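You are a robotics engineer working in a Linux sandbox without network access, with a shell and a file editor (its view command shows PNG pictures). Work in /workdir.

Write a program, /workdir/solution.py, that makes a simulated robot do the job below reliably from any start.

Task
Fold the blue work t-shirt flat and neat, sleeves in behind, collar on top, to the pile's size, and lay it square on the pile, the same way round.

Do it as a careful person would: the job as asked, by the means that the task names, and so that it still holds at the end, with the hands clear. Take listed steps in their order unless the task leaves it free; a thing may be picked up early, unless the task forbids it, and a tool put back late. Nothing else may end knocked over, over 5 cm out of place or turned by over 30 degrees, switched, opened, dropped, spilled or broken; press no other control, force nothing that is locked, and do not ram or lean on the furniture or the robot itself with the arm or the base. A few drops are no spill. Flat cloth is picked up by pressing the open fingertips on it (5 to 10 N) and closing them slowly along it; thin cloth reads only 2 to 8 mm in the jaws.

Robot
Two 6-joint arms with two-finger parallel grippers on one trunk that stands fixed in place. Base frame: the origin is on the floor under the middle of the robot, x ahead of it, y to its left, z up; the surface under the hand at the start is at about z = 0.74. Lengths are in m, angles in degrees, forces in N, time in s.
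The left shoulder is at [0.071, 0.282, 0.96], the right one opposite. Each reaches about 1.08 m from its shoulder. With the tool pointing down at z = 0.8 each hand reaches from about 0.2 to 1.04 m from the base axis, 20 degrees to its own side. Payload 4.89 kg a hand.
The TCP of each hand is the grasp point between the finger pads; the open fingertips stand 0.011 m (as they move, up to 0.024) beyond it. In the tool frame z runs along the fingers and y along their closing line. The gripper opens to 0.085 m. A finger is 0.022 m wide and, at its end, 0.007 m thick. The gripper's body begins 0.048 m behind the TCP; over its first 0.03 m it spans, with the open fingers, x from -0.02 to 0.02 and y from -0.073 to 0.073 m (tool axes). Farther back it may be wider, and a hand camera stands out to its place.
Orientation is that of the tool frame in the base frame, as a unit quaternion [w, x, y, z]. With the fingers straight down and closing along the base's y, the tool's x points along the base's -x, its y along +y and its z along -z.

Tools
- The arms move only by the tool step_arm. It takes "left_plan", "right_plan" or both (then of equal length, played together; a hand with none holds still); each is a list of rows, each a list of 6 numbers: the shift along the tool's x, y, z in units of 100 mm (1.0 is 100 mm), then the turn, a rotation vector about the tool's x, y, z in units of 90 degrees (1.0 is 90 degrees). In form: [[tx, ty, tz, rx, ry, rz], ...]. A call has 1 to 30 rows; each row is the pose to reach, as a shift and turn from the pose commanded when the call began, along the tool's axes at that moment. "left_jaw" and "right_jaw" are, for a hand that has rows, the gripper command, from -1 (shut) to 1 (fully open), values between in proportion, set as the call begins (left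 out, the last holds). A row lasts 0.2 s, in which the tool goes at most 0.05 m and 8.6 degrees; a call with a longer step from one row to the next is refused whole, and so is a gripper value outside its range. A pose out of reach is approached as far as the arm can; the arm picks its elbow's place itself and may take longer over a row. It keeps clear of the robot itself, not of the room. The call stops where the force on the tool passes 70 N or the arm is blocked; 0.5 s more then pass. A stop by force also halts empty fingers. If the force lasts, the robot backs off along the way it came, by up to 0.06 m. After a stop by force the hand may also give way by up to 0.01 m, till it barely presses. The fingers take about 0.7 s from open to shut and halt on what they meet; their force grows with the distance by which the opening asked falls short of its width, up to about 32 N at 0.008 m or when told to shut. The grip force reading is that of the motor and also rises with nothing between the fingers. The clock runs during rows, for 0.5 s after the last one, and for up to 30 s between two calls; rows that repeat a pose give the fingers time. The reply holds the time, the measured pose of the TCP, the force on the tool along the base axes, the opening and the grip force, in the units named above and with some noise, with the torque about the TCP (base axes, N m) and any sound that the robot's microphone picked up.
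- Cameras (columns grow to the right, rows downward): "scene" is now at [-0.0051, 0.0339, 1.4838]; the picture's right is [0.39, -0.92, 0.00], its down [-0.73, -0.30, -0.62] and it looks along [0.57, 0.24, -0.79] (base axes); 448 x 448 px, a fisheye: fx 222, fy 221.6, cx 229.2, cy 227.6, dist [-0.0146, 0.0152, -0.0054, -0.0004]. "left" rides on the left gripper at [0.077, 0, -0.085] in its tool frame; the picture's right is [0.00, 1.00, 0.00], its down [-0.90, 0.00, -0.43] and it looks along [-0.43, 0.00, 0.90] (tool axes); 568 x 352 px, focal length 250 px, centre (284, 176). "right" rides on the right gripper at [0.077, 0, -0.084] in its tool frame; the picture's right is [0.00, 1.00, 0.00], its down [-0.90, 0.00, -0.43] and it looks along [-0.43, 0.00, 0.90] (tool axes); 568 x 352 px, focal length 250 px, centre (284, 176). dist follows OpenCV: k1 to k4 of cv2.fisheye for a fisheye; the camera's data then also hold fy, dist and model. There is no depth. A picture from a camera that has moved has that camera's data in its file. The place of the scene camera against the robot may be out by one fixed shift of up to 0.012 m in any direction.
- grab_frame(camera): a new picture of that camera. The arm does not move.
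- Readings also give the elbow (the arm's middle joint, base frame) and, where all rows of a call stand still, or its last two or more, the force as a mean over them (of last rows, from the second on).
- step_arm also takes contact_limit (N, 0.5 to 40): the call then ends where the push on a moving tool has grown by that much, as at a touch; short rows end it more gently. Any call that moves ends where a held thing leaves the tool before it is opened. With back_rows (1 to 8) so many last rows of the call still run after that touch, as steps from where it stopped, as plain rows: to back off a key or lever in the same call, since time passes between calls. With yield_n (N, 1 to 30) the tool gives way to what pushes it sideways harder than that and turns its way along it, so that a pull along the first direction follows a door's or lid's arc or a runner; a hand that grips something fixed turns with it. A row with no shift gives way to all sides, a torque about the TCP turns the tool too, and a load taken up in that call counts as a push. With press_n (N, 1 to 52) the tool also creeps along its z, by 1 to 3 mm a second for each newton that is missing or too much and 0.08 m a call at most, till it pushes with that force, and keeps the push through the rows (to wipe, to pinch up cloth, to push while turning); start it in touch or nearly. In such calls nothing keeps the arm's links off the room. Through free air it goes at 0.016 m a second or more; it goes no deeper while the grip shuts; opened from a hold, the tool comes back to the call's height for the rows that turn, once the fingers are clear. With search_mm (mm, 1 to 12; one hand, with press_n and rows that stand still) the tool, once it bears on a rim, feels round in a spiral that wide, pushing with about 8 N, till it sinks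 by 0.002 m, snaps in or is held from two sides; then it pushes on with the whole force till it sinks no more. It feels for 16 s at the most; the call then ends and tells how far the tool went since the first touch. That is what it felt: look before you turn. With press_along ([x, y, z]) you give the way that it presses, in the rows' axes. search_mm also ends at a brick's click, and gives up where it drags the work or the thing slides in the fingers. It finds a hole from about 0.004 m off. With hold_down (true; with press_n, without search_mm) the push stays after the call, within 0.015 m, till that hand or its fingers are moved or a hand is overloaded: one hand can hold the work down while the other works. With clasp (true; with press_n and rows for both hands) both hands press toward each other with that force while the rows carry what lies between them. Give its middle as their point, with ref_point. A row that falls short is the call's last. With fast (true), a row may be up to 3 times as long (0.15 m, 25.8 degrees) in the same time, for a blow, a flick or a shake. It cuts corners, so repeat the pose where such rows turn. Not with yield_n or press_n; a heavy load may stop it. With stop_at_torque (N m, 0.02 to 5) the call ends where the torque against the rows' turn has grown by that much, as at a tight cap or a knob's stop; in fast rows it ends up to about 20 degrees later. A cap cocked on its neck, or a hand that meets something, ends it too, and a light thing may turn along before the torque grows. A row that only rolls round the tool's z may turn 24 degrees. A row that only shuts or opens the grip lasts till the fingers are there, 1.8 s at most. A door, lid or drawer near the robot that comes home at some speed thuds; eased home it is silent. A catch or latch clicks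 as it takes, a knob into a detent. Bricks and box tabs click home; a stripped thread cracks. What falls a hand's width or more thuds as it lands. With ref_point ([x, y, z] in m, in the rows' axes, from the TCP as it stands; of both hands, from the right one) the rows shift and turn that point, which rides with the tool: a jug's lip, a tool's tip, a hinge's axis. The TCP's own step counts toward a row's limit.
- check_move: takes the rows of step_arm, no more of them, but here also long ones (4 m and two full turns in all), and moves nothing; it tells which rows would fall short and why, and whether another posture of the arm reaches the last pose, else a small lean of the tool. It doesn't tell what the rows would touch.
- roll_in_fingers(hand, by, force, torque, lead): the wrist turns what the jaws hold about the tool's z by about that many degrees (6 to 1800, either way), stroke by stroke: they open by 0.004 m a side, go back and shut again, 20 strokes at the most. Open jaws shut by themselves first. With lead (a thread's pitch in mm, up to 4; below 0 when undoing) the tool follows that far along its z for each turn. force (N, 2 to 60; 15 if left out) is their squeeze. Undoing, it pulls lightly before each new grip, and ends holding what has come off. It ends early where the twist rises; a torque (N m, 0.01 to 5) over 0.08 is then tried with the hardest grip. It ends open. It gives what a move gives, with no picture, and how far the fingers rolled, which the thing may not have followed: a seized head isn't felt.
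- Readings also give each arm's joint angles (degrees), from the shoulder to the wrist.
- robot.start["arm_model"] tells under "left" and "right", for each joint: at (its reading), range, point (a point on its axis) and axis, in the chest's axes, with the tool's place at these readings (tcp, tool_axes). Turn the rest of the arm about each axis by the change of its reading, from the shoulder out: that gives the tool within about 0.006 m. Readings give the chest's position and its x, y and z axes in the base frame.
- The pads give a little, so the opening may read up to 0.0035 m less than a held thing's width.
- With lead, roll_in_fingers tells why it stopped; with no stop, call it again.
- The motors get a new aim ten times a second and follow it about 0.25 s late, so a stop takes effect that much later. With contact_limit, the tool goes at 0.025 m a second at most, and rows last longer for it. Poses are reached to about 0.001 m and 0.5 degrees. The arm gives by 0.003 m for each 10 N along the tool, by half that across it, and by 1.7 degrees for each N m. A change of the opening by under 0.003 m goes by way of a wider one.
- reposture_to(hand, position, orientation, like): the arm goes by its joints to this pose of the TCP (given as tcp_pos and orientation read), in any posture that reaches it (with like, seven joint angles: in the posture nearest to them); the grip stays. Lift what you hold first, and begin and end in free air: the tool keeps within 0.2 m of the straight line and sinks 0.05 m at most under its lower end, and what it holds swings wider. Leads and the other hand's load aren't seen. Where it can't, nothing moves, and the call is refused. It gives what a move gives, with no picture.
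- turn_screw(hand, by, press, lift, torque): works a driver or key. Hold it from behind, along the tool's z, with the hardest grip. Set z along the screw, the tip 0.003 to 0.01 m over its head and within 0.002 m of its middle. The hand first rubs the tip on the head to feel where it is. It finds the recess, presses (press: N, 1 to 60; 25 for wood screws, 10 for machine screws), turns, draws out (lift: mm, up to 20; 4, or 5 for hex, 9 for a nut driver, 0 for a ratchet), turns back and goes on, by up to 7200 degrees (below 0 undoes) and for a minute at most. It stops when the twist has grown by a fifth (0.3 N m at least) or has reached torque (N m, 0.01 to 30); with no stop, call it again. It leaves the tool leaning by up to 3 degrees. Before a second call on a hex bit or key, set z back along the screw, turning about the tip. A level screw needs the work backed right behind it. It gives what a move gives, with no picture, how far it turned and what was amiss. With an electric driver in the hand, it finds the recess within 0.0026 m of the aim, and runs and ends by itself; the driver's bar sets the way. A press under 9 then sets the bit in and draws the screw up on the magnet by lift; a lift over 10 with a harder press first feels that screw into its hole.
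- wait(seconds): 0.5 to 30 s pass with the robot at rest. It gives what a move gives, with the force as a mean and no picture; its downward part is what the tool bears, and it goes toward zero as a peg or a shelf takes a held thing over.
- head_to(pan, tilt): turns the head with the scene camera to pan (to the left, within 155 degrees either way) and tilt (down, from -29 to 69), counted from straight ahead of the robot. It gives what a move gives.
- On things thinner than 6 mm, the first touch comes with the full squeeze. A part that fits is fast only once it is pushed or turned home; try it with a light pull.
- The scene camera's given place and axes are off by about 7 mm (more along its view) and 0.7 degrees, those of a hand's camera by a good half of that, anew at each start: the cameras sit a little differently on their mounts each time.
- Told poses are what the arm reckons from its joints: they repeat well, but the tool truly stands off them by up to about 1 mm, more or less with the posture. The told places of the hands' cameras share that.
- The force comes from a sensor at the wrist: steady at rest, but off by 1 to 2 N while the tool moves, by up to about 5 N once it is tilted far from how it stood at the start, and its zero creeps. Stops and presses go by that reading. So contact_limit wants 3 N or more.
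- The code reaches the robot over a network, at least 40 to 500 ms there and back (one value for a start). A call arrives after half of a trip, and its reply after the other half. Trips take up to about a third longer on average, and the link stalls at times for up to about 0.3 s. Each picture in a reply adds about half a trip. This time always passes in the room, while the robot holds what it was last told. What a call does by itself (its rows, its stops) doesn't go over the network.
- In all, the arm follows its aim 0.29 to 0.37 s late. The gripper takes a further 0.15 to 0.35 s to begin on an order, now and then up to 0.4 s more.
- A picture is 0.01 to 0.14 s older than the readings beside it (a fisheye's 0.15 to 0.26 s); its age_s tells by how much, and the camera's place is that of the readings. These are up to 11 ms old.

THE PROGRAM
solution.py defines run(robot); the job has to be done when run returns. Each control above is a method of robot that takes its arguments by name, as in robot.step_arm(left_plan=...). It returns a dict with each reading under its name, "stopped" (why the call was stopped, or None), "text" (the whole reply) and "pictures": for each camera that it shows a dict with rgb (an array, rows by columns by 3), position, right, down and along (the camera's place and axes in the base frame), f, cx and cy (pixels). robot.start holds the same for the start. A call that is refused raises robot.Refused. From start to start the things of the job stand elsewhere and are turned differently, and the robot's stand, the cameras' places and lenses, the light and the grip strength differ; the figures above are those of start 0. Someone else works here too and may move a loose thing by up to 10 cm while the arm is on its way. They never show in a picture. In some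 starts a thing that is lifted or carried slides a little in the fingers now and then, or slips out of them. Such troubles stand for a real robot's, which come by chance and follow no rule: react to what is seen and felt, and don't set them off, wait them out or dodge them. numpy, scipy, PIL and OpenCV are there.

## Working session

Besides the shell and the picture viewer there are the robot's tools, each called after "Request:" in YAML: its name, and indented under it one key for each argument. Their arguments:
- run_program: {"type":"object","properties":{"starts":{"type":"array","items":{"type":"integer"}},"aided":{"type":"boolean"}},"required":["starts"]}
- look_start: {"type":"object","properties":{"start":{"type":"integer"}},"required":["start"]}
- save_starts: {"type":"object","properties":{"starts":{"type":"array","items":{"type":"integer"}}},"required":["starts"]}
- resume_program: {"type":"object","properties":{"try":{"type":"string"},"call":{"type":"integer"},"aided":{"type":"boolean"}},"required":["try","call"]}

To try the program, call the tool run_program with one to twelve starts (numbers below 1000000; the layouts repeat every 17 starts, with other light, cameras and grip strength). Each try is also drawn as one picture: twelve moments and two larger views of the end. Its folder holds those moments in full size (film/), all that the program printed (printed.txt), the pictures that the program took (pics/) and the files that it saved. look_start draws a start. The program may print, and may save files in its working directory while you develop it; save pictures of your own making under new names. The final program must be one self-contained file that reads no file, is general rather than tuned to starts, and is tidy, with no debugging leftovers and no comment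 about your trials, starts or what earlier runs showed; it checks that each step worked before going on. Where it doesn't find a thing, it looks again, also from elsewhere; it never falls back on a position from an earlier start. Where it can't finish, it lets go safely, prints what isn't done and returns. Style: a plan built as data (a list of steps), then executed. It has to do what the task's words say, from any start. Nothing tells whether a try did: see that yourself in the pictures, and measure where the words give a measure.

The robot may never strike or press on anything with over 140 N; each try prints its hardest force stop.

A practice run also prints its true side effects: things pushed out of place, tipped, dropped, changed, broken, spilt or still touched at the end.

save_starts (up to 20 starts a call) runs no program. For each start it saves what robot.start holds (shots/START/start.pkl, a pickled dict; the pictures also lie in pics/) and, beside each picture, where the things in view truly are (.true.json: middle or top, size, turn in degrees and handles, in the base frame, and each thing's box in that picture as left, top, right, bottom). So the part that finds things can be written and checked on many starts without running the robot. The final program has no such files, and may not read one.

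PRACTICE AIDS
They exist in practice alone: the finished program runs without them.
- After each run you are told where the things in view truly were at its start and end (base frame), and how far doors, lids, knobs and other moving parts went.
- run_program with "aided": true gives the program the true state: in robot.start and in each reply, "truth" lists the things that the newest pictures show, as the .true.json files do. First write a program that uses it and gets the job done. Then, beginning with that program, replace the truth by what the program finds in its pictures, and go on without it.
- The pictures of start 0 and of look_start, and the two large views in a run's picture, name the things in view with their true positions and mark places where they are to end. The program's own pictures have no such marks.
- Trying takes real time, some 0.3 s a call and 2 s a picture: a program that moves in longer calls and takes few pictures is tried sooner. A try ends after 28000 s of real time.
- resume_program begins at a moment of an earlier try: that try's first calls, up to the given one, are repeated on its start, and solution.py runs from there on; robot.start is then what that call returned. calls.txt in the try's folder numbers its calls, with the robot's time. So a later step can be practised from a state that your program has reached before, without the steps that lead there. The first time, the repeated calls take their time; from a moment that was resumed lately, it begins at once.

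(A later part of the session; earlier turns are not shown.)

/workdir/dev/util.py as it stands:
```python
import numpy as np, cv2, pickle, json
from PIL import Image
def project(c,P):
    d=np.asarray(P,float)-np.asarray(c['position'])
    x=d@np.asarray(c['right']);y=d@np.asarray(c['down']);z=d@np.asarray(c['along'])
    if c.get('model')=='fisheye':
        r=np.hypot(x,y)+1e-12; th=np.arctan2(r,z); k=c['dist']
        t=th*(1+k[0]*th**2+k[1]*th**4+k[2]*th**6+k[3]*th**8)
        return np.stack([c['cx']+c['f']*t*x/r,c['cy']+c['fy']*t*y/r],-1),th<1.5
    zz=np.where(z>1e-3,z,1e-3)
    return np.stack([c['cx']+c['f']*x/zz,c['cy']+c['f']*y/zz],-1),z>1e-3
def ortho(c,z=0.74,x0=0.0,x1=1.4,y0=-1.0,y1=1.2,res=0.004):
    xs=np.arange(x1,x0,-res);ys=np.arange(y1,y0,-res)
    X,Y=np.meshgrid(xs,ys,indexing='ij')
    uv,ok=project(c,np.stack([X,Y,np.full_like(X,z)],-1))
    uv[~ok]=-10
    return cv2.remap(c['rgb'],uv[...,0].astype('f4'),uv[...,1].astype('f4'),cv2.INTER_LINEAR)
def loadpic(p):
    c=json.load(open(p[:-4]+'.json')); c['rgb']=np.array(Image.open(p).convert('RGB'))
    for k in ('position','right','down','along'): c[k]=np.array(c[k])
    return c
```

```bash
cd /workdir; sed -n 520,700p dev/job.py; cat dev/e11.py dev/dbg.py
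```

```text
def lay_on_pile(job):
    """Both halves hang from the cross fold; drawn over the pile from its collar end, the hem half goes underneath."""
    def between(first, last, count):
        return [tuple(a + (np.asarray(b) - a) * k / count for a, b in zip(first, last)) for k in range(1, count + 1)]

    middle, angle, width = job.held_line()
    pile, base, width = job.pile, job.pile_top - TABLE_Z, width + V['add']
    half, top = pile.size[0] / 2, base + pile.size[0] + 0.03
    beyond_reach = max(np.linalg.norm(pile.at(*LANDING_WRIST) - arm_base("left")[:2]) - 0.815, 0)
    lifted = middle, angle, width, 0.12
    hanging = (min(middle[0], 0.68) - 0.02, middle[1] - 0.02), angle, width, top
    aside = 0.008 + (V['ir'] - V['il']) / 2
    over = pile.at(half + V['far'] - 1.5 * beyond_reach, aside), pile.angle, width, top
    landed = pile.at(V['end'] - half, aside), pile.angle, width, base + LOW + 0.004
    way_out = [job.rigid_holds(stop, 0) for stop in [lifted, *between(lifted, hanging, 2)]]
    way_out += [job.rigid_holds(stop, pitch) for stop, pitch in zip(between(hanging, over, 4), (10, 20, 30, 35))]
    way_down = [job.rigid_holds(stop, 35) for stop in between(over, landed, 4)]
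    job.robot.note("TILT", np.round(beyond_reach, 3), *[np.round(p[3:]) for pair in (job.arms.aim, way_out[2], way_out[-1], way_down[-1]) for p in pair.values()])  #DEV
    job.convey(way_out, speed=0.2, rest=3)
    job.robot.grab_frame(camera="scene")  #DEV
    job.convey(way_down, speed=0.2)
    job.robot.grab_frame(camera="scene")  #DEV
    job.robot.grab_frame(camera="left")  #DEV
    job.robot.grab_frame(camera="right")  #DEV
    job.release(HANDS)


def inspect(job):
    found = faults(job.look("right", job.pile.origin, 0.45, job.pile_top + 0.015), job.pile)
    job.robot.note("FINAL", *[round(float(v), 2) for v in found.values()])  #DEV
    job.robot.grab_frame(camera="scene")  #DEV
    if max(found.values()) > job.tolerance:
        job.tolerance += 0.1
        raise Trouble(max(found, key=found.get))


# ---------------------------------------------------------------- starting over
def put_down(job):
    """Lays the shirt down beside the pile, with the point that was held last at its right end."""
    arms = job.arms
    job.holding = {hand for hand in job.holding if EMPTY < arms.width(hand) < 0.02}
    job.free_end = (-1, -1) if job.holding else (-1, 0.5)
    if len(job.holding) == 2:
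        job.release(["left"])
    for hand in job.holding:
        arms.go({OTHER[hand]: [rest_pose(OTHER[hand])]}, jaws={OTHER[hand]: FULL_OPEN})
        x, y = max(job.table.near + 0.16, 0.55), job.pile_edge() + 0.12
        over = pose(np.clip(arms.aim[hand][:2], (0.4, -0.4), (0.7, 0.1)), TABLE_Z + 0.75, arms.aim[hand][3])
        arms.go({hand: [over, pose((x, min(y + 0.4, 0.28)), TABLE_Z + 0.45), pose((x, y), TABLE_Z + 0.05)]})
        job.release([hand], 0.05)
    arms.go({hand: [moved(p, z=max(p[2], TABLE_Z + 0.2)), rest_pose(hand)] for hand, p in arms.aim.items()},
            jaws=dict.fromkeys(HANDS, FULL_OPEN))


def look_for_collar(job):
    job.collar = None
    view = job.look("left", (job.table.near + 0.35, job.lane()), 0.55)
    if job.loose_cloth():
        job.collar = find_collar(view, job.shirt())
    else:
        job.track_pile()
        job.collar = Frame(job.pile.at(job.pile.size[0] / 2), job.pile.angle)
    job.arms.go({hand: [rest_pose(hand)] for hand in HANDS}, 0.6, fast=True)


def take_collar(job):
    """The shirt is lifted by its left shoulder, so that its right hem corner hangs lowest."""
    spot = job.collar.at(-0.05, 0.085)
    on_pile = np.all(np.abs(job.pile.local(spot)) < job.pile.size / 2)
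    job.pinch({"left": Spot(spot, job.collar.angle + 90, 0.035)}, 0.3, surface=job.pile_top if on_pile else TABLE_Z)


def spread_from_collar(job):
    take_lowest(job, "left")
    if spread(job, 3.0, 0.74) < 0.62:
        raise Trouble("the hands do not hold a shoulder and the opposite hem corner")


def take_free_hem_corner(job):
    toward = (-1, -0.45)
    job.picture("scene")
    job.release(["left"], 0.05)
    job.look("left", find_tip(job.shirt(), toward).at(0.04), 0.33)
    tip = find_tip(job.shirt(), toward)
    hem = heading(tip.origin - job.arms.aim["right"][:2])
    job.pinch({"left": Spot(tip.at(0.026), hem)}, 1.0, turn=wrap(90 - hem))


def shake_out_by_hem(job):
    middle = (max(job.table.near + 0.04, 0.5), job.lane() - 0.1)
    job.carry([(*job.held_line()[:2], 0.38, 0.3), (middle, 0, 0.38, SHIRT_LENGTH + 0.2)], rest=2)
    job.robot.grab_frame(camera="scene")  #DEV
    job.shake()
    if abs(job.tighten(2.0, SHIRT_WIDTH + 0.03) - (SHIRT_WIDTH - 0.03)) > 0.04:
        raise Trouble("the hands do not hold the two hem corners")
    job.shake()
    job.robot.grab_frame(camera="scene")  #DEV


# ---------------------------------------------------------------- the plan
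BEGIN = [
    ("find the table and measure the pile", measure_pile),
    ("look at the table's edges", check_edges),
]
LIFT = [
    ("let the shirt hang out", hang),
    ("bring the pile within reach of both hands", make_room),
]
OPEN_HEAP = [
    ("pinch a corner of the shirt", take_corner),
    *LIFT,
    ("spread the shirt by its diagonal", spread_diagonal),
    ("spread the shirt by its sleeves", spread_by_sleeves),
    ("pinch the hem", take_hem),
]
OPEN_FOLDS = [
    ("pinch the shoulder by the collar", take_collar),
    *LIFT,
    ("spread the shirt from its collar", spread_from_collar),
    ("pinch the free hem corner", take_free_hem_corner),
    ("shake the shirt out by its hem", shake_out_by_hem),
]
FOLD = [
    ("lay the shirt out face up", lay_face_up),
    ("pinch the shoulder on the first fold line", take_shoulder),
    ("turn the shirt sideways", lay_sideways),
    ("pinch the hem on the first fold line", move_in_on_hem),
    ("fold the first side in behind", fold_first_side),
    ("pinch the second fold line", take_second_side),
    ("fold the second side in behind", fold_second_side),
    ("pinch the cross fold", take_cross_fold),
    ("fold the shirt onto the pile", lay_on_pile),
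    ("check the folded shirt", inspect),
]
LET_GO = [("let go and clear the hands", put_down)]
TAKE_STOCK = [*LET_GO, ("see how the shirt lies", look_for_collar)]
CLEAR_UP = [("push the pile back to its place", restore_pile)]
ROUNDS = 4
TRIES = 3


def attempt(job, name, step):
    """Runs one step, again where it merely missed, and tells whether it worked."""
    for _ in range(TRIES):
        try:
            mark(job, name)  #DEV
            step(job)
            return True
        except (Trouble, job.robot.Refused) as trouble:
            print(f"Could not {name}: {trouble}")
            job.robot.grab_frame(camera="scene")  #DEV
            if not isinstance(trouble, Missed):
                break
    return False


def execute(job, plan):
    """Runs the steps in their order and returns the names of those that are not done."""
    for index, (name, step) in enumerate(plan):
        if not attempt(job, name, step):
            return [name for name, _ in plan[index:]]
    return []


def run(robot):
    robot = Spy(robot)  #DEV
    job = Job(robot)
    if RESUME: return resumed(job)  #DEV
    undone = execute(job, BEGIN + OPEN_HEAP + FOLD)
    for _ in range(ROUNDS - 1):
        if undone and job.rim is not None and not execute(job, TAKE_STOCK):
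            undone = execute(job, (OPEN_FOLDS if job.collar else OPEN_HEAP) + FOLD)
    for plan in (LET_GO, CLEAR_UP, LET_GO):
        undone += execute(job, plan)
    print("Not done: " + "; ".join(undone) if undone else "The shirt lies folded on the pile.")

LAY=[(0.838, -0.392, 0.519, 0.7), (0.765, -0.476, 0.435, 0.612), (0.487, -0.538, 0.183, 0.54), (0.745, -0.392, 0.439, 0.684), (0.869, -0.297, 0.543, 0.812), (0.527, -0.293, 0.263, 0.696), (0.514, -0.379, 0.251, 0.704), (0.862, -0.406, 0.507, 0.7), (0.856, -0.039, 0.559, 0.948), (0.836, -0.277, 0.471, 0.748), (0.491, -0.289, 0.235, 0.724), (0.608, -0.291, 0.327, 0.7), (0.709, -0.379, 0.415, 0.592), (0.777, -0.33, 0.443, 0.692), (0.502, -0.54, 0.183, 0.576), (0.512, -0.346, 0.255, 0.7), (0.845, -0.133, 0.491, 0.856)]

def mark(job,name):
    robot=job.robot; robot.note("##",name)
    if job.pile: robot.note("@",robot._n,repr((name,[round(float(v),4) for v in vars(job.table).values()],np.round([*job.pile.origin,job.pile.angle,*job.pile.size],4).tolist(),list(job.holding),{h:np.round(np.median(job.mount_errors[h] or [[0,0,0]],0),4).tolist() for h in HANDS})))
    f=V.get('force')
    if f and f[0] in name:
        V['force']=None
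        if f[1]=='tol': job.tolerance=-1
        if f[1]=='raise': raise Trouble('forced')
        if f[1] in HANDS: job.arms.go({h:[moved(p,z=1.0)] for h,p in job.arms.aim.items()}); job.arms.grip([f[1]],.04,4); job.arms.grip([f[1]],0); raise Trouble('forced slip')
    elif job.tolerance<0: job.tolerance=1.0
    if name==BEGIN[1][0]: V['new']=1
    if name==OPEN_HEAP[0][0] and V.pop('new',0):
        v=VARS.get(int(np.argmin([np.hypot(*(l[:2]-job.pile.origin-0.005))+0.3*abs(l[3]-job.table.left) for l in LAY])),{}); V.update(v); print(v)

def resumed(job):
    name,T,P,H,M=RESUME; job.mount_errors.update({h:[M[h]] for h in M})
    job.table=job.arms.table=Table(*T); job.pile=Frame(P[:2],P[2],np.array(P[3:])); job.holding=set(H); job.rim=job.pile.local(spaced(job.pile.corners()[[0,1,2,3,0]]))[::4]
    L=OPEN_FOLDS+FOLD+CLEAR_UP; print(execute(job,globals().get('XP') or L[[n for n,_ in L].index(name):-1]))

import time as _time
np.set_printoptions(precision=3,suppress=True,linewidth=300)
class Spy:
    """dev only: logs calls to a file"""
    def __init__(self, robot):
        self._r=robot; self.start=robot.start; self.Refused=robot.Refused; self._t=_time.time(); self.last=robot.start; self._n=0
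        self._f=open("log.txt","w")
    def note(self,*a): print(*a,file=self._f,flush=True)
    def __getattr__(self,name):
        def call(**kw):
            o=getattr(self._r,name)(**kw); self._n+=1
            self.last=o={**self.last,**o}
            odd=[l for l in o['text'].split('\n') if not l.startswith(('time','left_','right_','left joints','right joints','chest','head','pictures'))]
            k={a:(len(b) if a.endswith('plan') else (round(b,2) if isinstance(b,float) else b)) for a,b in kw.items()}
            t=self.truth() if name=='grab_frame' else None
            self.note(f"{self._n} [{_time.time()-self._t:.0f}r {o['time']:.1f}s] {name} {k}", *[f"{h[0]}:{np.round(o[h+'_tcp_pos'],3).tolist()} F{o[h+'_ft_force']} w{o[h+'_width']}" for h in HANDS if h+'_plan' in kw], *odd, (t['own_corners'],t['neck'],t['lies_open'],t['top_z'],t['corners']) if t and 'own_corners' in t else (t or ''))
            return o
        return call
    def truth(self):
        for t in self.last.get("truth", []) or []:
            if t["name"].startswith("blue work"): return t
```

```bash
cd /workdir; cat dev/core.py
```

```text
from collections import namedtuple

import numpy as np
import cv2
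from scipy import ndimage
from scipy.spatial.transform import Rotation

HANDS = ("left", "right")
OTHER = {"left": "right", "right": "left"}
SIDE = {"left": 1.0, "right": -1.0}
DOWN = np.diag([-1.0, 1.0, -1.0])
UP = np.array([0.0, 0.0, 1.0])
FULL_OPEN = 0.085
GIVE = 0.0003
TABLE_Z = 0.74
MAST = np.array([-0.05, 0.0])
LEANS = np.array([(out, across) for out in range(-40, 111, 10) for across in range(-40, 41, 10)], float)


class Trouble(Exception):
    """A step did not work."""


class Missed(Trouble):
    """A step did not work, but it can simply be tried again."""


def unit(v):
    return np.asarray(v, float) / (np.linalg.norm(v, axis=-1, keepdims=True) + 1e-12)


def heading(v):
    return np.degrees(np.arctan2(v[1], v[0]))


def direction(degrees):
    return np.stack([np.cos(np.radians(degrees)), np.sin(np.radians(degrees))], -1)


def wrap(degrees, period=360.0):
    return (degrees + period / 2) % period - period / 2


# ---------------------------------------------------------------- arms
# A pose is [x, y, z, spin, lean_x, lean_y]: the downward tool is spun about the
# vertical, then its tip leans along the lean vector (degrees).

def pose(xy, z, spin=0.0, lean=(0.0, 0.0)):
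    return np.array([xy[0], xy[1], z, spin, lean[0], lean[1]], float)


def moved(p, xy=None, z=None, turn=0.0):
    """The pose p at another place, turned about the vertical."""
    lean = np.hypot(p[4], p[5]) * direction(heading(p[4:]) + turn)
    return pose(p if xy is None else xy, p[2] if z is None else z, p[3] + turn, lean)


def backed(p, distance):
    """The pose p drawn back along the tool."""
    return p - np.r_[distance * axes_of(p)[:, 2], 0, 0, 0]


def axes_of(poses):
    flat = np.reshape(poses, (-1, 6))
    zero = np.zeros(len(flat))
    lean = Rotation.from_rotvec(np.c_[flat[:, 5], -flat[:, 4], zero], degrees=True)
    spin = Rotation.from_rotvec(np.c_[zero, zero, flat[:, 3]], degrees=True)
    return (lean.as_matrix() @ spin.as_matrix() @ DOWN).reshape(np.shape(poses)[:-1] + (3, 3))


def pose_of(place, axes, spin):
    """The pose with these tool axes; its spin is counted near the given one."""
    lean = np.degrees(np.arccos(np.clip(-axes[2, 2], -1, 1))) * unit(axes[:2, 2])
    spun = DOWN @ axes_of(pose(place, 0, 0, lean)).T @ axes @ DOWN
    return pose(place, place[2], spin + wrap(heading(spun[:, 0]) - spin), lean)


def swung(p, *leans):
    """The pose p swung by each lean in turn about the place where its shut fingertips met the table."""
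    turn = np.eye(3)
    for lean in leans:
        turn = axes_of(pose(p, 0, 0, lean)) @ DOWN @ turn
    return pose_of(p[:3] + tip_reach(0) * (turn @ UP - UP), turn @ axes_of(p), p[3])


def arm_base(hand):
    return np.array([0.06, 0.42 * SIDE[hand], 0.96])


def arm_shape(hand, poses):
    """Balls (middles, radii) that cover the arm, and how well the joints allow the poses."""
    side, base, axes = SIDE[hand], arm_base(hand), axes_of(poses)
    tcp, x, y, z = poses[..., :3], axes[..., 0], axes[..., 1], axes[..., 2]
    wrist3 = tcp - 0.242 * z
    out = wrist3 - base
    radius = np.hypot(out[..., 0], out[..., 1])
    turn = np.arctan2(out[..., 1], out[..., 0]) + side * np.arcsin(0.134 / np.maximum(radius, 0.134))
    ahead = np.stack([np.cos(turn), np.sin(turn), 0 * turn], -1)
    across = np.cross(UP, ahead)
    link = np.cross(z, across)
    wrist2 = wrist3 - 0.1 * unit(link)
    wrist1 = wrist2 + side * 0.127 * across
    far, high = np.sum((wrist2 - base) * ahead, -1), wrist2[..., 2] - base[2]
    span = np.hypot(far, high)
    rise = np.arctan2(high, far) + np.arccos(np.clip((span ** 2 + 0.425 ** 2 - 0.392 ** 2) / (0.85 * span), -1, 1))
    elbow = base + 0.425 * (np.cos(rise)[..., None] * ahead + np.sin(rise)[..., None] * UP)
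    inward = -side * 0.138 * across
    balls = [(base + inward + (elbow - base) * k / 4, 0.06) for k in range(5)]
    balls += [(elbow + (wrist1 - elbow) * k / 4, 0.055 if k in (0, 4) else 0.045) for k in range(5)]
    balls += [(wrist2, 0.055), (wrist3, 0.055), (tcp - 0.16 * z, 0.045), (tcp - 0.1 * z, 0.045),
              (tcp - 0.06 * z + 0.04 * y, 0.027), (tcp - 0.06 * z - 0.04 * y, 0.027),
              (tcp + 0.08 * x - 0.092 * z, 0.028), (tcp, 0.003)]
    middles, radii = np.stack([b[0] for b in balls], -2), np.array([b[1] for b in balls])
    roll = np.degrees(np.arccos(np.clip(-np.sum(unit(link) * x, -1), -1, 1)))
    own = ball_gap(middles[..., :5, :], radii[:5], middles[..., 12:, :], radii[12:])
    mast = np.min(np.linalg.norm(middles[..., :2] - MAST, axis=-1) - radii, axis=-1)
    ease = np.min([0.808 - span, span - 0.16, radius - 0.22, (166 - roll) / 100, own - 0.02, mast - 0.1,
                   np.linalg.norm(link, axis=-1) - 0.4], axis=0)
    return middles, radii, ease


def ball_gap(a, a_radii, b, b_radii):
    apart = np.sqrt(np.abs(np.sum(a * a, -1)[..., None] + np.sum(b * b, -1)[..., None, :] - 2 * a @ b.swapaxes(-1, -2)))
    return np.min(apart - a_radii[:, None] - b_radii, axis=(-1, -2))


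def arms_gap(poses):
    return ball_gap(*arm_shape("left", poses["left"])[:2], *arm_shape("right", poses["right"])[:2])


class Table:
    """The table top; walls stand along its far and left edges."""

    def __init__(self, near=0.0, far=2.0, right=-2.0, left=2.0):
        self.near, self.far, self.right, self.left = near, far, right, left

    def inside(self, xy):
        x, y = np.moveaxis(np.asarray(xy), -1, 0)[:2]
        return np.min([x - self.near, self.far - x, y - self.right, self.left - y], axis=0)

    def ease(self, hand, poses):
        """Positive where the arm reaches the poses, clear of the table, what lies on it and the walls."""
        middles, radii, ease = arm_shape(hand, poses)
        room = np.min([self.far - middles[..., 0], self.left - middles[..., 1],
                       middles[..., 2] - TABLE_Z - 0.06 * (np.arange(len(radii)) < 12)], axis=0) - radii
        return np.minimum(ease, room.min(-1))

    def strain(self, hand, poses, other, slack=0.0):
        """By how much the poses are out of reach or too near the room or the other arm."""
        gap = arms_gap({hand: poses, OTHER[hand]: other})
        return np.maximum(slack / 4 - self.ease(hand, poses), 0) + np.maximum(0.03 + slack - gap, 0)

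    def leaned(self, hand, path, other):
        """The path with as little and as even a lean added as keeps it free of strain."""
        out = outward(hand, path)
        frames = np.stack([out, out[:, ::-1] * [-1, 1]], 1)
        tries = np.repeat(path[:, None], len(LEANS), 1)
        tries[..., 4:] += LEANS @ frames
        costs = self.strain(hand, tries, other[:, None], 0.02)
        costs = 2e3 * costs + 1e6 * costs ** 2 + np.linalg.norm(LEANS, axis=1) / 10
        costs[-1] *= 8
        change = np.sum((LEANS[:, None] - LEANS) ** 2, -1) / 30
        total, links = np.where(np.any(LEANS, 1), np.inf, 0), []
        for cost in costs[1:]:
            links.append((total + change).argmin(1))
            total = (total + change).min(1) + cost
        picks = [total.argmin()]
        for link in links[::-1]:
            picks.insert(0, link[picks[0]])
        best = tries[np.arange(len(path)), picks]
        allowed = self.strain(hand, best, other, 0.01)
        for _ in range(6):
            trial = best.copy()
            trial[1:-1] = (path + ndimage.uniform_filter1d(best - path, 3, axis=0))[1:-1]
            fine = self.strain(hand, trial, other, 0.01) <= allowed
            best[fine] = trial[fine]
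        return best

    def trace(self, stops, moving):
        """Closely spaced poses through each hand's stops, leaned where needed, and the worst strain left."""
        marks = np.r_[0, np.cumsum(np.floor(row_counts(stops, 0.03, 10.0)) + 1)]
        paths = {hand: resample(stops[hand], marks, np.arange(marks[-1] + 1)) for hand in HANDS}
        for hand in [*moving] * len(moving):
            if self.strain(hand, paths[hand], paths[OTHER[hand]])[1:].any():
                paths[hand] = self.leaned(hand, paths[hand], paths[OTHER[hand]])
        strain = np.max([self.strain(hand, paths[hand], paths[OTHER[hand]]) for hand in moving], axis=0)
        return {hand: paths[hand] for hand in moving}, strain.max() - strain[0]


def outward(hand, poses):
    return unit(np.asarray(poses)[..., :2] - arm_base(hand)[:2])


class Arms:
    """Moves the hands along ways given in the base frame."""

    def __init__(self, robot):
        self.robot, self.now, self.table = robot, robot.start, Table()
        self.aim = {hand: self.measured(hand) for hand in HANDS}

    def measured(self, hand):
        w, x, y, z = self.now[hand + "_orientation"]
        axes, place = Rotation.from_quat([x, y, z, w]).as_matrix(), self.now[hand + "_tcp_pos"]
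        return pose_of(place, axes, heading(outward(hand, place)) + 10 * SIDE[hand])

    def commanded(self, hand, rows, press):
        """The pose that the robot aims at after these rows; the next call's rows count from it."""
        asked, reached = rows[-1], self.measured(hand)
        miss = np.abs(asked - reached)
        if self.now["stopped"] or miss[3:].max() > 4 or (miss[:3].max() > 0.01 and not press):
            return reached
        if press or (len(rows) > 2 and np.allclose(rows[-3], asked)):
            return np.r_[reached[:3] + GIVE * press * axes_of(asked)[:, 2], asked[3:]]
        return asked

    def force(self, hand):
        return np.array(self.now[hand + "_ft_force"])

    def width(self, hand):
        return self.now[hand + "_width"]

    def play(self, rows, jaws=None, **options):
        """Runs one pose a row. Returns why the arms stopped, or None."""
        for first in range(0, len(next(iter(rows.values()))), 30):
            call = dict(options)
            for hand, path in rows.items():
                part, axes = np.array(path[first:first + 30]), axes_of(self.aim[hand])
                shifts = (part[:, :3] - self.aim[hand][:3]) @ axes * 10
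                turns = Rotation.from_matrix(axes.T @ axes_of(part)).as_rotvec(degrees=True) / 90
                call[hand + "_plan"] = np.c_[shifts, turns].tolist()
                if jaws and hand in jaws:
                    call[hand + "_jaw"] = float(np.clip(2 * jaws[hand] / FULL_OPEN - 1, -1, 1))
            self.now = self.robot.step_arm(**call)
            for hand, path in rows.items():
                self.aim[hand] = self.commanded(hand, np.array(path[first:first + 30]), options.get("press_n", 0))
            if self.now["stopped"]:
                return self.now["stopped"]
        return None

    def trace(self, ways):
        count = len(next(iter(ways.values())))
        stops = {hand: np.array([self.aim[hand], *ways.get(hand, [self.aim[hand]] * count)]) for hand in HANDS}
        return self.table.trace(stops, sorted(ways, reverse=True))

    def go(self, ways, speed=0.24, jaws=None, rest=0, **options):
        """Moves each hand through its waypoints, the hands in step."""
        paths, strain = self.trace(ways)
        if strain > 0.008:
            raise Trouble("the arms find no free way")
        marks = np.r_[0, np.cumsum(row_counts(paths, speed * 0.2, 20.0 if "fast" in options else 8.0))]
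        at = np.r_[np.linspace(0, marks[-1], int(marks[-1]) + 2)[1:], [marks[-1]] * rest]
        rows = {hand: resample(path, marks, at) for hand, path in paths.items()}
        stopped = self.play(rows, jaws, **options)
        if stopped and "left the tool" in stopped and min(self.width(hand) for hand in ways) > 0.02:
            return self.go({hand: way[-1:] for hand, way in ways.items()}, speed, jaws, rest, **options)
        if stopped:
            raise Trouble(stopped)
        for hand, path in paths.items():
            if np.linalg.norm(path[-1, :3] - self.measured(hand)[:3]) > 0.02:
                raise Trouble(f"the {hand} hand fell short of its aim")

    def grip(self, hands, opening, rows=1, **options):
        self.play({hand: [self.aim[hand]] * rows for hand in hands}, dict.fromkeys(hands, opening), **options)


def row_counts(paths, step, turn):
    """How many rows each stretch of the paths takes."""
    steps = [np.diff(path, axis=0) for path in paths.values()]
    return np.max([np.maximum(np.linalg.norm(s[:, :3], axis=1) / step,
                              1.1 * np.linalg.norm(s[:, 3:], axis=1) / turn) for s in steps], axis=0)


def resample(points, marks, at):
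    return np.stack([np.interp(at, marks, column) for column in np.transpose(points)], -1)


def tip_reach(opening):
    """How far the fingertips stand beyond the TCP."""
    return 0.024 - 0.013 * (opening / FULL_OPEN) ** 2.6


def grasp_choices(table, hand, spot, z, strict, turn):
    """Poses that set both fingertips down at the spot and leave room for the turn to come; the cheapest first."""
    xy, closing, z = spot.xy, spot.closing, z + tip_reach(spot.opening)
    ahead = heading(outward(hand, xy))
    spin, tilt = (g.ravel() for g in np.meshgrid(ahead + wrap(closing + 90 + np.arange(0, 360, 10.0) - ahead),
                                                 [0, 10, 20, 28, 35, 40, -10, -20, -30, -40]))
    poses = np.c_[np.tile([xy[0], xy[1], z], (len(spin), 1)), spin, tilt[:, None] * direction(spin)]
    twist = np.maximum(np.abs(spin + 0.3 * turn - ahead), np.abs(spin + 0.7 * turn - ahead))
    cost = strict * np.abs(wrap(spin + 90 - closing, 180)) + np.abs(tilt - spot.tilt) + tilt ** 2 / 200 + 0.1 * twist
    cost[(table.ease(hand, poses) < 0) | (twist > 125)] = np.inf
    best = np.argsort(cost)[:60]
    return poses[best], cost[best]


def choose_grasps(table, spots, z, standing, strict=1.0, turn=0.0):
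    """A pose for each hand's spot on the level z, with the arms clear of each other."""
    found = {hand: grasp_choices(table, hand, spots[hand], z, strict, turn) if hand in spots
             else (standing[hand][None], np.zeros(1)) for hand in HANDS}
    (left, left_cost), (right, right_cost) = found["left"], found["right"]
    gap = arms_gap({"left": left[:, None], "right": right[None]})
    cost = np.where(gap > 0.034, left_cost[:, None] + right_cost + 500 * np.maximum(0.08 - gap, 0), np.inf)
    if not np.isfinite(cost.min()):
        raise Trouble("the cloth lies out of reach")
    picks = dict(zip(HANDS, np.unravel_index(cost.argmin(), cost.shape)))
    return {hand: found[hand][0][picks[hand]] for hand in spots}
```

```bash
cd /workdir; cat dev/vis.py dev/find.py
```

```text
# ---------------------------------------------------------------- seeing
CELL = 0.0025
FINGERTIP = np.array([0.0425, 0.0211, 0.1175])  # inner corner of an open fingertip, in its camera's axes
NECK = np.array([(-0.016, 0.001), (-0.011, 0.04), (0.0, 0.075), (-0.013, 0.09), (-0.04, 0.15), (-0.06, 0.19)])


def project(camera, points):
    """Pixels of points in the base frame; those behind the camera fall outside the picture."""
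    offset = np.asarray(points, float) - camera["position"]
    x, y, z = (offset @ np.asarray(camera[axis]) for axis in ("right", "down", "along"))
    scale = 1 / np.maximum(z, 1e-6)
    if camera.get("model") == "fisheye":
        angle = np.arctan2(np.hypot(x, y), z)
        scale = angle * np.polyval([*camera["dist"][::-1], 1], angle ** 2) / (np.hypot(x, y) + 1e-12)
        scale = np.where(angle < 1.1, scale, 1e6)
    return np.stack([camera["cx"] + camera["f"] * scale * x,
                     camera["cy"] + camera.get("fy", camera["f"]) * scale * y], -1)


def mount_error(camera):
    """How far a hand's camera stands off its told place, along its own axes, if the open fingertips show clearly."""
    middle, rays = np.array([camera["cx"], camera["cy"]]), []
    for side in (-1, 1):
        u, v = np.round(middle + camera["f"] * FINGERTIP[:2] * [side, 1] / FINGERTIP[2]).astype(int) - 35
        corner = np.pad(np.zeros((10, 10), np.uint8), (10, 0), constant_values=255)[:, ::side]
        window = camera["rgb"][v:v + 70, u:u + 70, 2].astype(np.uint8)
        _, score, _, place = cv2.minMaxLoc(cv2.matchTemplate(window, corner, cv2.TM_CCOEFF_NORMED))
        if score < 0.92:
            return None
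        rays.append([*(np.add(place, (u + 10, v + 10)) - middle) / camera["f"], 1])
    return FINGERTIP * [0, 1, 1] - np.sum(rays, axis=0) * FINGERTIP[0] / (rays[1][0] - rays[0][0])


class View:
    """Pictures laid out as a map of a level plane; the first picture that shows a cell gives its colour."""

    def __init__(self, cameras, low, high, z, balls=()):
        self.low, self.z = np.array(low, float), z
        self.xy = np.stack(np.meshgrid(*(np.arange(a, b, CELL) for a, b in zip(low, high)), indexing="ij"), -1)
        self.seen = np.zeros(self.xy.shape[:2], bool)
        self.rgb = np.ones(self.seen.shape + (3,), np.float32)
        points = np.dstack([self.xy, np.full(self.seen.shape, z)])
        for camera in cameras:
            pixels = np.clip(project(camera, points), -9, 9999).astype(np.float32)
            rgb, free = balanced(camera)
            new = (cv2.remap(free, pixels, None, cv2.INTER_LINEAR) > 0.99) & ~self.seen
            rays = unit(points - camera["position"])
            for middle, radius in balls:
                offset = middle - camera["position"]
                new &= rays @ offset < np.sqrt(max(offset @ offset - (radius + 0.015) ** 2, 0))
            self.rgb[new] = cv2.remap(rgb, pixels, None, cv2.INTER_LINEAR)[new]
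            self.seen |= new
        smooth = cv2.GaussianBlur(self.rgb, (0, 0), 0.7)
        self.cloth = ndimage.binary_opening((blueness(smooth) > 0.14) & (smooth[..., 2] - smooth[..., 0] > 0.11))

    def cells(self, xy):
        return (np.asarray(xy) - self.low) / CELL

    def sample(self, field, xy):
        return ndimage.map_coordinates(field.astype(np.float32), np.moveaxis(self.cells(xy), -1, 0),
                                       order=1, mode="nearest")

    def area(self, polygon):
        corners = np.round(self.cells(polygon)[:, ::-1]).astype(np.int32)
        return cv2.fillPoly(np.zeros(self.seen.shape, np.uint8), [corners], 1) > 0

    def blobs(self, mask, least=0.004):
        """The connected parts of the mask, holes filled, the largest first."""
        labels = ndimage.label(mask)[0]
        sizes = np.bincount(labels.ravel()) * CELL ** 2
        return [ndimage.binary_fill_holes(labels == k) for k in np.argsort(-sizes) if k and sizes[k] > least]

    def edge(self):
        """Where cloth is seen to end."""
        filled = ndimage.binary_fill_holes(self.cloth)
        return filled & ndimage.binary_dilation(self.seen & ~filled) & ndimage.binary_erosion(self.seen, iterations=4)

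    def outline(self, blob):
        """Evenly spaced points anticlockwise round the blob."""
        contour = max(cv2.findContours(blob.astype(np.uint8), cv2.RETR_EXTERNAL, cv2.CHAIN_APPROX_NONE)[0], key=len)
        ring = ndimage.gaussian_filter1d(self.low + CELL * contour[:, 0, ::-1], 1.0, axis=0, mode="wrap")
        return spaced(np.vstack([ring, ring[:1]]))


def spaced(line):
    marks = np.r_[0, np.cumsum(np.linalg.norm(np.diff(line, axis=0), axis=1))]
    return resample(line, marks, np.arange(0, marks[-1], CELL))


def blueness(rgb):
    return (rgb[..., 2] - rgb[..., 0]) / (rgb[..., 2] + rgb[..., 0] + 0.05)


def balanced(camera):
    """The picture scaled so that its light grey is white, and where the fingers leave it free."""
    rgb = camera["rgb"].astype(np.float32)
    red = rgb[..., 0]
    rgb /= np.median(rgb[red >= np.percentile(red, 80)], axis=0)
    free = np.ones(red.shape, np.float32)
    if camera.get("model") != "fisheye":
        smooth = cv2.GaussianBlur(rgb, (0, 0), 1.5)
        labels = ndimage.label((smooth[..., 2] < 0.3) & (blueness(smooth) < 0.15))[0]
        fingers = np.isin(labels, labels[-1][labels[-1] > 0])
        fingers[:int(camera["cy"] + 0.12 * camera["f"])] = False
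        free[ndimage.binary_dilation(fingers, iterations=12)] = 0
    return rgb, free


class Frame:
    """Level axes on a shirt: the first runs toward the collar, the second to the left of that."""

    def __init__(self, origin, angle, size=None):
        self.origin, self.angle, self.size = np.array(origin, float), angle, size
        self.axes = direction(np.array([angle, angle + 90.0]))

    def at(self, along, across=0.0):
        return self.origin + np.array([along, across]) @ self.axes

    def local(self, xy):
        return (xy - self.origin) @ self.axes.T

    def corners(self, margin=0.0):
        return self.origin + np.array([(1, 1), (-1, 1), (-1, -1), (1, -1)]) * (self.size / 2 + margin) @ self.axes

    def extent(self, outline, axis, at):
        """Where the outline crosses the line that runs along this axis at that place on the other."""
        local = self.local(outline)
        crossings = local[np.abs(local[:, 1 - axis] - at) < 1.5 * CELL, axis]
        if len(crossings) == 0:
            raise Trouble("the shirt has an unexpected shape")
        return np.array([crossings.min(), crossings.max()])


def brightening(view, axis):
    """How fast the view gets lighter along this axis, away from cloth."""
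    usable = ndimage.binary_erosion(view.seen & ~view.cloth, iterations=8)
    return ndimage.gaussian_filter(np.log(view.rgb[..., 0] + 0.3), 3, order=(1 - axis, axis)) * usable


def find_table(camera, over):
    """The edges of the light top that lies under the given point."""
    view = View([camera], (0.0, over[1] - 1.3), (1.7, over[1] + 1.3), TABLE_Z)
    lines = (view.xy[:, 0, 0], view.xy[0, :, 1])
    edges = [over[0] + np.array([-0.2, 0.2]), over[1] + np.array([-0.45, 0.45])]
    for axis in (0, 1, 0):
        within = (lines[1 - axis] > edges[1 - axis][0]) & (lines[1 - axis] < edges[1 - axis][1])
        step = np.median(np.compress(within, brightening(view, axis), 1 - axis), 1 - axis)
        low = lines[axis][np.argmax(step * (lines[axis] < over[axis] + 0.15))]
        edges[axis] = low, lines[axis][np.argmin(step * (lines[axis] > max(low + 0.4, over[axis])))]
    return Table(*edges[0], *edges[1])


def refine_table(view, table):
    """The table, with those edges set right that this closer view shows."""
    edges = []
    for axis, sign, guess in ((0, 1, table.near), (0, -1, table.far), (1, 1, table.right), (1, -1, table.left)):
        line = view.xy[..., axis].take(0, 1 - axis)
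        step = sign * brightening(view, axis).sum(1 - axis) * (np.abs(sign * (line - guess) - 0.015) < 0.06)
        edges.append(line[step.argmax()] if step.max() > 3 else guess)
    return Table(*edges)


def boxed(outline, angle):
    """The rectangle that the outline's sides follow, near the given angle."""
    frame = Frame(outline.mean(0), angle)
    along = np.linspace(-0.3, 0.3, 15) * np.ptp(frame.local(outline)[:, 0])
    middles = np.array([frame.extent(outline, 1, at).mean() for at in along])
    frame = Frame(frame.origin, angle + np.degrees(np.median((middles[7:] - middles[:8]) / (along[7] - along[0]))))
    sides = np.median([frame.extent(outline, 1, at) for at in along], axis=0)
    ends = np.array([frame.extent(outline, 0, sides.mean() + k * np.ptp(sides)) for k in np.linspace(-0.35, 0.35, 29)])
    ends = np.array([np.median(ends[:, 0]), ends[:, 1].max()])
    return Frame(frame.at(ends.mean(), sides.mean()), frame.angle, np.array([np.ptp(ends), np.ptp(sides)]))


def find_pile(view):
    """The widest stretch of cloth without creases, as a rectangle that points to its collar."""
    blue = cv2.GaussianBlur(view.rgb[..., 2], (0, 0), 1.0)
    smooth = view.cloth & (blue > 0.75 * ndimage.grey_closing(blue, 11))
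    depths = [ndimage.distance_transform_edt(blob) * CELL for blob in view.blobs(smooth | printed(view), 0.04)]
    if not depths:
        return None
    depth = max(depths, key=np.max)
    core = view.blobs(depth > 0.6 * depth.max(), 0)[0]
    middle, size, angle = cv2.minAreaRect(view.xy[core].astype(np.float32))
    box = view.area(Frame(middle, angle, np.array(size)).corners(0.6 * depth.max() + 0.02))
    outline = view.outline(view.blobs(box & view.cloth, 0)[0])
    neck, misfit = match(outline, neck_pattern(0.125))
    return boxed(outline, neck.angle + wrap(angle - neck.angle, 90))


def find_rim(view, pile):
    """Points on the edge of the cloth round the pile, in its axes."""
    edge = view.edge() & view.area(pile.corners(0.04))
    return pile.local(view.xy[edge])[::4]


def find_again(view, pile, rim):
    """The pile's frame, moved to where its rim follows the edge of the cloth best, and the mean misfit there."""
    distance = np.minimum(ndimage.distance_transform_edt(~view.edge()) * CELL, 0.02)
    for reach, swing in ((0.12, 24), (0.012, 3)):
        places = pile.origin + np.stack(np.meshgrid(*[np.linspace(-reach, reach, 25)] * 2), -1).reshape(-1, 2)
        angles = pile.angle + np.linspace(-swing, swing, 13)
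        misfits = np.array([view.sample(distance, places[:, None] + rim @ Frame((0, 0), angle).axes).mean(1)
                            for angle in angles])
        angle, place = np.unravel_index(misfits.argmin(), misfits.shape)
        pile = Frame(places[place], angles[angle], pile.size)
    return pile, misfits.min()


def printed(view):
    """The light lettering on the cloth."""
    red = cv2.GaussianBlur(view.rgb[..., 0], (0, 0), 1.0)
    inner = ndimage.binary_erosion(ndimage.binary_fill_holes(view.cloth), iterations=6)
    return inner & (red > 1.6 * ndimage.median_filter(red, 21))


def faults(view, pile):
    """How the shirt on the pile falls short of neat; each measure counts 1 at the most that a neat shirt shows."""
    local, around = pile.local(view.xy), view.area(pile.corners(0.1))
    cloth, lettering = local[view.cloth & around], local[printed(view) & around]
    if len(lettering) < 40:
        return {"its front is not on top": np.inf}
    middle = np.percentile(lettering, [3, 97], axis=0).mean(0)
    plain = (np.abs(local) < pile.size / 2 - 0.025).all(-1) & (np.abs(local - middle) > [0.02, 0.085]).any(-1)
    plain &= np.linalg.norm((local - middle - [PRINT_DEPTH, 0]) / [0.125, 0.105], axis=-1) > 1
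    creases = plain & (ndimage.gaussian_gradient_magnitude(np.log(view.rgb[..., 2] + 0.05), 1.5) > 0.028)
    return {"it is too large": np.max(np.ptp(cloth, axis=0) - pile.size) / 0.03,
            "it overhangs": np.max(np.abs(cloth) - pile.size / 2) / 0.023,
            "it is off the middle": np.abs(middle - [pile.size[0] / 2 + 0.008 - PRINT_DEPTH, -0.005]).max() / 0.023,
            "it is creased": creases.sum() * CELL ** 2 / 0.0014}


def match(outline, pattern, facing=None, near=None):
    """Where a stretch of the outline best follows the pattern, and the mean misfit there."""
    ring, shape = outline @ [1, 1j], pattern @ [1, 1j]
    stretches = ring[(np.arange(len(ring))[:, None] + np.arange(len(shape))) % len(ring)]
    turns = np.exp(1j * np.angle(stretches @ np.conj(shape - shape.mean())))
    rests = stretches - turns[:, None] * shape
    origins, angles, misfits = rests.mean(1), np.angle(turns, deg=True), rests.std(1)
    if facing is not None:
        misfits += np.abs(wrap(angles - facing)) > 40
    if near is not None:
        misfits += np.abs(origins - complex(*near)) > 0.05
    best = misfits.argmin()
    return Frame((origins[best].real, origins[best].imag), angles[best]), misfits[best]


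def neck_pattern(right, left=None):
    """The outline of a crew neck and its shoulders, so far to each side; the origin is between the collar's tips."""
    line = spaced(np.vstack([NECK[::-1] * [1, -1], NECK]))
    return line[(line[:, 1] > -right) & (line[:, 1] < (left or right))]


def find_collar(view, outline):
    """The neck of a shirt that lies face up, known by the lettering below it."""
    lettering = view.xy[printed(view) & view.area(outline)]
    neck, misfit = match(outline, neck_pattern(0.11))
    if len(lettering) >= 80 and misfit < 0.007 and np.linalg.norm(neck.at(-PRINT_DEPTH) - lettering.mean(0)) < 0.05:
        return neck
    return None


def find_hem(outline):
    """The middle of a straight edge between two square corners, and its width."""
    fits = [(*match(outline, spaced([(0.12, w / 2), (0, w / 2), (0, -w / 2), (0.12, -w / 2)]), 0), w)
            for w in np.arange(0.40, 0.50, 0.005)]
    return min(fits, key=lambda fit: fit[1])


def find_tip(outline, toward, jut=0.0):
    """The end of cloth that reaches farthest that way, or juts out most; the first axis leads into the cloth."""
    k = np.argmax(outline @ unit(toward) + jut * np.linalg.norm(outline - outline.mean(0), axis=1))
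    near = np.take(outline, k + np.arange(-20, 21), axis=0, mode="wrap")
    tip = Frame(outline[k], heading(unit(near.mean(0) - outline[k]) + 0.5 * direction(heading(near[-1] - near[0]) + 90)))
    depth, across = tip.local(near[5:-5]).T
    across = across[depth < depth.min() + 0.018]
    return Frame(tip.at(depth.min(), (across.min() + across.max()) / 2), tip.angle)
```

```bash
cd /workdir; cat dev/insp.py dev/fin.py dev/tru.py dev/hangv.py; rm -f /tmp/a.png; python3 dev/insp.py "032_*"; python3 dev/tru.py "032_*"; nproc
```

```text
import sys; sys.path.insert(0,'/workdir/dev')
from off import *
ims=[]
for j in jobs("check the folded","r","*",sys.argv[1],0.795):
    v,p=j.view,j.pile
    g=np.stack(np.meshgrid(np.arange(-.22,.22,CELL),np.arange(-.19,.19,CELL),indexing='ij'),-1); xy=p.origin+g@p.axes
    blue=cv2.GaussianBlur(v.rgb[...,2],(0,0),1.0)
    pr=ndimage.binary_dilation(printed(v),iterations=4)
    inner=ndimage.binary_erosion(ndimage.binary_fill_holes(v.cloth),iterations=8)&~pr
    L=p.local(v.xy); inner&=(np.hypot((L[...,0]-.18)/.125,L[...,1]/.105)>1)&(np.abs(L)<p.size/2-.02).all(-1)
    gm=ndimage.gaussian_gradient_magnitude(np.log(v.rgb[...,2]+.05),1.5)
    cr=inner&(gm>.028)
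    around=v.area(p.corners(.1)); C=L[v.cloth&around]; P=L[printed(v)&around]
    lo,hi=np.percentile(P,[3,97],axis=0)
    print(j.name[:12],C.min(0).round(3),C.max(0).round(3),np.ptp(C,axis=0).round(3),'print',((lo+hi)/2).round(3),(hi-lo).round(3),round(np.degrees(np.polyfit(P[:,1],P[:,0],1)[0])),'crease',cr.sum(),round(float(gm[inner].mean()*1000),1))
    im=np.dstack([v.sample(v.rgb[...,k],xy) for k in range(3)]); im[v.sample(cr,xy)>.5]=[1,0,0]
    im=np.ascontiguousarray(im[::-1,::-1]); cv2.putText(im,j.name[:3]+j.name[9:12].strip('/').rjust(4),(2,10),0,.35,(1,0,0)); ims.append(im[::-1,::-1])
show(ims,8,1.5)
import sys,json,re,os; sys.path.insert(0,'/workdir/dev')
from util import *
# fin.py cols res files : ortho round the pile (from the run's log) with the pile's rectangle
cols=int(sys.argv[1]); res=float(sys.argv[2]); ims=[]; Z=float(os.environ.get('Z',0.785)); R=0.25
for f in sys.argv[3:]:
    L=[l for l in open(os.path.dirname(f)+'/../log.txt') if l.startswith('@') and 'onto the pile' in l][-1]
    P=eval(L.split(' ',2)[2])[2]
    x1,y1=P[0]+R,P[1]+R
    o=ortho(loadpic(f),Z,x1-2*R,x1,y1-2*R,y1,res)[:int((2*R-.004)/res),:int((2*R-.004)/res)].copy()
    a=np.radians(P[2]); A=np.array([[np.cos(a),np.sin(a)],[-np.sin(a),np.cos(a)]])
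    for m,c in ((0,(255,0,0)),(0.025,(255,200,0))):
        q=P[:2]+np.array([(1,1),(-1,1),(-1,-1),(1,-1)])*(np.array(P[3:5])/2+m)@A
        cv2.polylines(o,[np.int32(np.c_[y1-q[:,1],x1-q[:,0]]/res)],True,c,1)
    cv2.putText(o,f.replace('runs/','').replace('pics/','')[:-4],(5,10),0,0.38,(255,0,0))
    ims.append(o)
while len(ims)%cols: ims.append(0*ims[0])
Image.fromarray(np.vstack([np.hstack(ims[k:k+cols]) for k in range(0,len(ims),cols)])).save('/tmp/a.png')
# truth of the landed shirt in the pile's frame (aided runs)
import sys; sys.path.insert(0,'/workdir/dev')
from off import *
for r in sorted(sum([glob.glob('/workdir/runs/'+p) for p in sys.argv[1].split()],[])):
    log=open(r+'/log.txt').read().split('\n'); r=os.path.basename(r)
    for k,l in enumerate(log):
        if l.startswith('FINAL'):
            n=int(log[k-1].split()[0]); P=state(r,n)[2]; F=Frame(P[:2],P[2]); F=Frame(F.at(.006,.004),P[2])
            own,neck,op,top,co=eval(log[k-1][log[k-1].index('([['):])
            C=F.local(np.array(co)[:,:2])*1000
            print(r[9:],'top',round(top-.78,3),'open',op,'neck',(F.local(neck[:2])*1000).round(),'corners',C.round().astype(int).tolist(),'own',(F.local(np.array(own)[:,:2])*1000).round().astype(int).tolist())
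# hanging strip, zoomed, from the scene camera
import sys; sys.path.insert(0,'/workdir/dev')
from off import *
import util
ims=[]
for r in sorted(sum([glob.glob('/workdir/runs/'+p) for p in sys.argv[1].split()],[])):
    r=os.path.basename(r); log=open(f'/workdir/runs/{r}/log.txt').read().split('\n'); L=pics(r)
    for i,(s,c,n,f) in enumerate(L):
        if 'onto the pile' in s and 'onto the pile' not in L[i-1][0] and 'onto the pile' in L[i+1][0]:
            k=[q for q,l in enumerate(log) if l.startswith(f'{n-1} [')][0]
            P=[np.array(eval(m)) for m in re.findall(r' [lr]:(\[[^\]]*\])',log[k])]; F=re.findall(r' F(\[[^\]]*\])',log[k])
            print(r[9:],[l for l in log[k-4:k] if l.startswith('TILT')][0][5:],np.round(P[0]-P[1],3),*F)
            m=(P[0]+P[1])/2; a=state(r,n)[2][2]; e=np.r_[direction(a+90),0]
            g=np.stack(np.meshgrid(np.arange(.12,-.45,-.0015),np.arange(.24,-.24,-.0015),indexing='ij'),-1)
            cam=loadpic('/workdir/'+f); uv=util.project(cam,m+g[...,:1]*UP+g[...,1:]*e)[0].astype('f4')
            im=np.clip(cv2.remap(cam['rgb'],uv,None,cv2.INTER_CUBIC)*1.4,0,255).astype('u1'); cv2.putText(im,r[9:],(2,14),0,.5,(255,0,0))
            for y in (-.138,.138): im[::4,int((.24+y)/.0015)]=(255,0,0)
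            ims.append(im)
while len(ims)%5: ims.append(0*ims[0])
Image.fromarray(np.vstack([np.hstack(ims[k:k+5]) for k in range(0,len(ims),5)])).save('/tmp/a.png')
032_start100 [-0.179 -0.139] [0.184 0.151] [0.362 0.29 ] print [ 0.01  -0.006] [0.018 0.137] -3 crease 354 10.3
032_start100 [-0.181 -0.135] [0.179 0.148] [0.36  0.284] print [ 0.001 -0.001] [0.016 0.125] 3 crease 204 8.7
032_start86/ [-0.179 -0.136] [0.191 0.161] [0.37  0.297] print [0.021 0.003] [0.016 0.135] -3 crease 15 7.3
032_start88/ [-0.181 -0.137] [0.19  0.147] [0.371 0.284] print [ 0.012 -0.007] [0.017 0.124] -3 crease 400 10.4
032_start90/ [-0.177 -0.144] [0.185 0.184] [0.361 0.328] print [ 0.004 -0.036] [0.018 0.133] -4 crease 90 7.6
032_start90/ [-0.18  -0.137] [0.18  0.138] [0.36  0.275] print [-0.   -0.02] [0.021 0.112] 6 crease 365 9.2
032_start92/ [-0.179 -0.146] [0.192 0.151] [0.371 0.297] print [ 0.017 -0.011] [0.014 0.136] 1 crease 50 7.8
032_start92/ [-0.179 -0.141] [0.189 0.151] [0.368 0.292] print [ 0.019 -0.004] [0.013 0.134] 1 crease 38 7.3
032_start94/ [-0.178 -0.138] [0.179 0.152] [0.357 0.29 ] print [ 0.008 -0.011] [0.013 0.136] -1 crease 83 6.7
032_start95/ [-0.179 -0.139] [0.185 0.158] [0.364 0.297] print [ 0.021 -0.017] [0.015 0.129] 0 crease 115 7.5
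032_start95/ [-0.179 -0.14 ] [0.181 0.156] [0.36  0.296] print [ 0.004 -0.013] [0.012 0.123] 0 crease 46 7.0
032_start98/ [-0.179 -0.144] [0.195 0.154] [0.374 0.298] print [ 0.018 -0.012] [0.015 0.133] -2 crease 84 7.9
032_start99/ [-0.178 -0.143] [0.183 0.163] [0.361 0.306] print [ 0.005 -0.017] [0.012 0.128] 0 crease 209 9.0
032_start99/ [-0.178 -0.138] [0.178 0.157] [0.356 0.295] print [ 0.011 -0.004] [0.019 0.131] -5 crease 103 8.4
100 top 0.052 open 0.28 neck [166.  -2.] corners [[160, -142], [145, 138], [-165, 126], [-152, -130]] own [[141, 132], [109, -20], [82, -3], [62, -1]]
100 top 0.042 open 0.28 neck [163.  10.] corners [[143, -127], [157, 116], [-167, 136], [-164, -131]] own [[116, 79], [141, -37], [47, -11], [65, -21]]
86 top 0.054 open 0.3 neck [174.  29.] corners [[175, -117], [157, 143], [-166, 132], [-165, -138]] own [[114, 111], [130, -25], [89, 16], [75, 6]]
88 top 0.041 open 0.28 neck [174.  11.] corners [[144, 136], [-167, 125], [-160, -129], [163, -130]] own [[144, 136], [141, -32], [68, 5], [38, -41]]
90 top 0.041 open 0.3 neck [176. -12.] corners [[165, -139], [86, 198], [-152, 124], [-164, -138]] own [[157, 104], [113, -25], [96, 25], [92, 123]]
90 top 0.049 open 0.26 neck [150.  -2.] corners [[136, -130], [153, 77], [-164, 134], [-175, -140]] own [[91, 63], [144, -38], [26, 0], [82, 31]]
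92 top 0.039 open 0.3 neck [179.  -7.] corners [[161, -148], [155, 142], [-168, 128], [-172, -138]] own [[123, 87], [120, -37], [73, -3], [83, -4]]
92 top 0.041 open 0.29 neck [166.  14.] corners [[151, -133], [162, 118], [-173, 133], [-163, -145]] own [[110, 82], [136, -63], [68, -9], [64, 12]]
94 top 0.042 open 0.29 neck [163.  -5.] corners [[158, -136], [137, 148], [-176, 126], [-168, -122]] own [[138, 96], [139, -38], [47, 14], [53, -25]]
95 top 0.043 open 0.29 neck [168.   3.] corners [[146, 129], [-172, 128], [-170, -136], [160, -130]] own [[96, 105], [127, -48], [66, -16], [83, 39]]
95 top 0.043 open 0.29 neck [168.   3.] corners [[152, -126], [122, 150], [-162, 132], [-172, -137]] own [[118, 123], [149, -87], [45, -21], [57, 10]]
98 top 0.04 open 0.3 neck [178.  -2.] corners [[172, -135], [152, 137], [-174, 131], [-162, -146]] own [[109, 110], [119, -36], [65, 1], [75, 32]]
99 top 0.042 open 0.3 neck [177. -15.] corners [[158, 123], [-166, 129], [-169, -130], [158, -132]] own [[112, 117], [142, -102], [55, -32], [99, 67]]
99 top 0.044 open 0.28 neck [167.  14.] corners [[145, 134], [-162, 124], [-155, -143], [154, -126]] own [[116, 112], [141, -65], [65, -7], [78, 5]]
2
```

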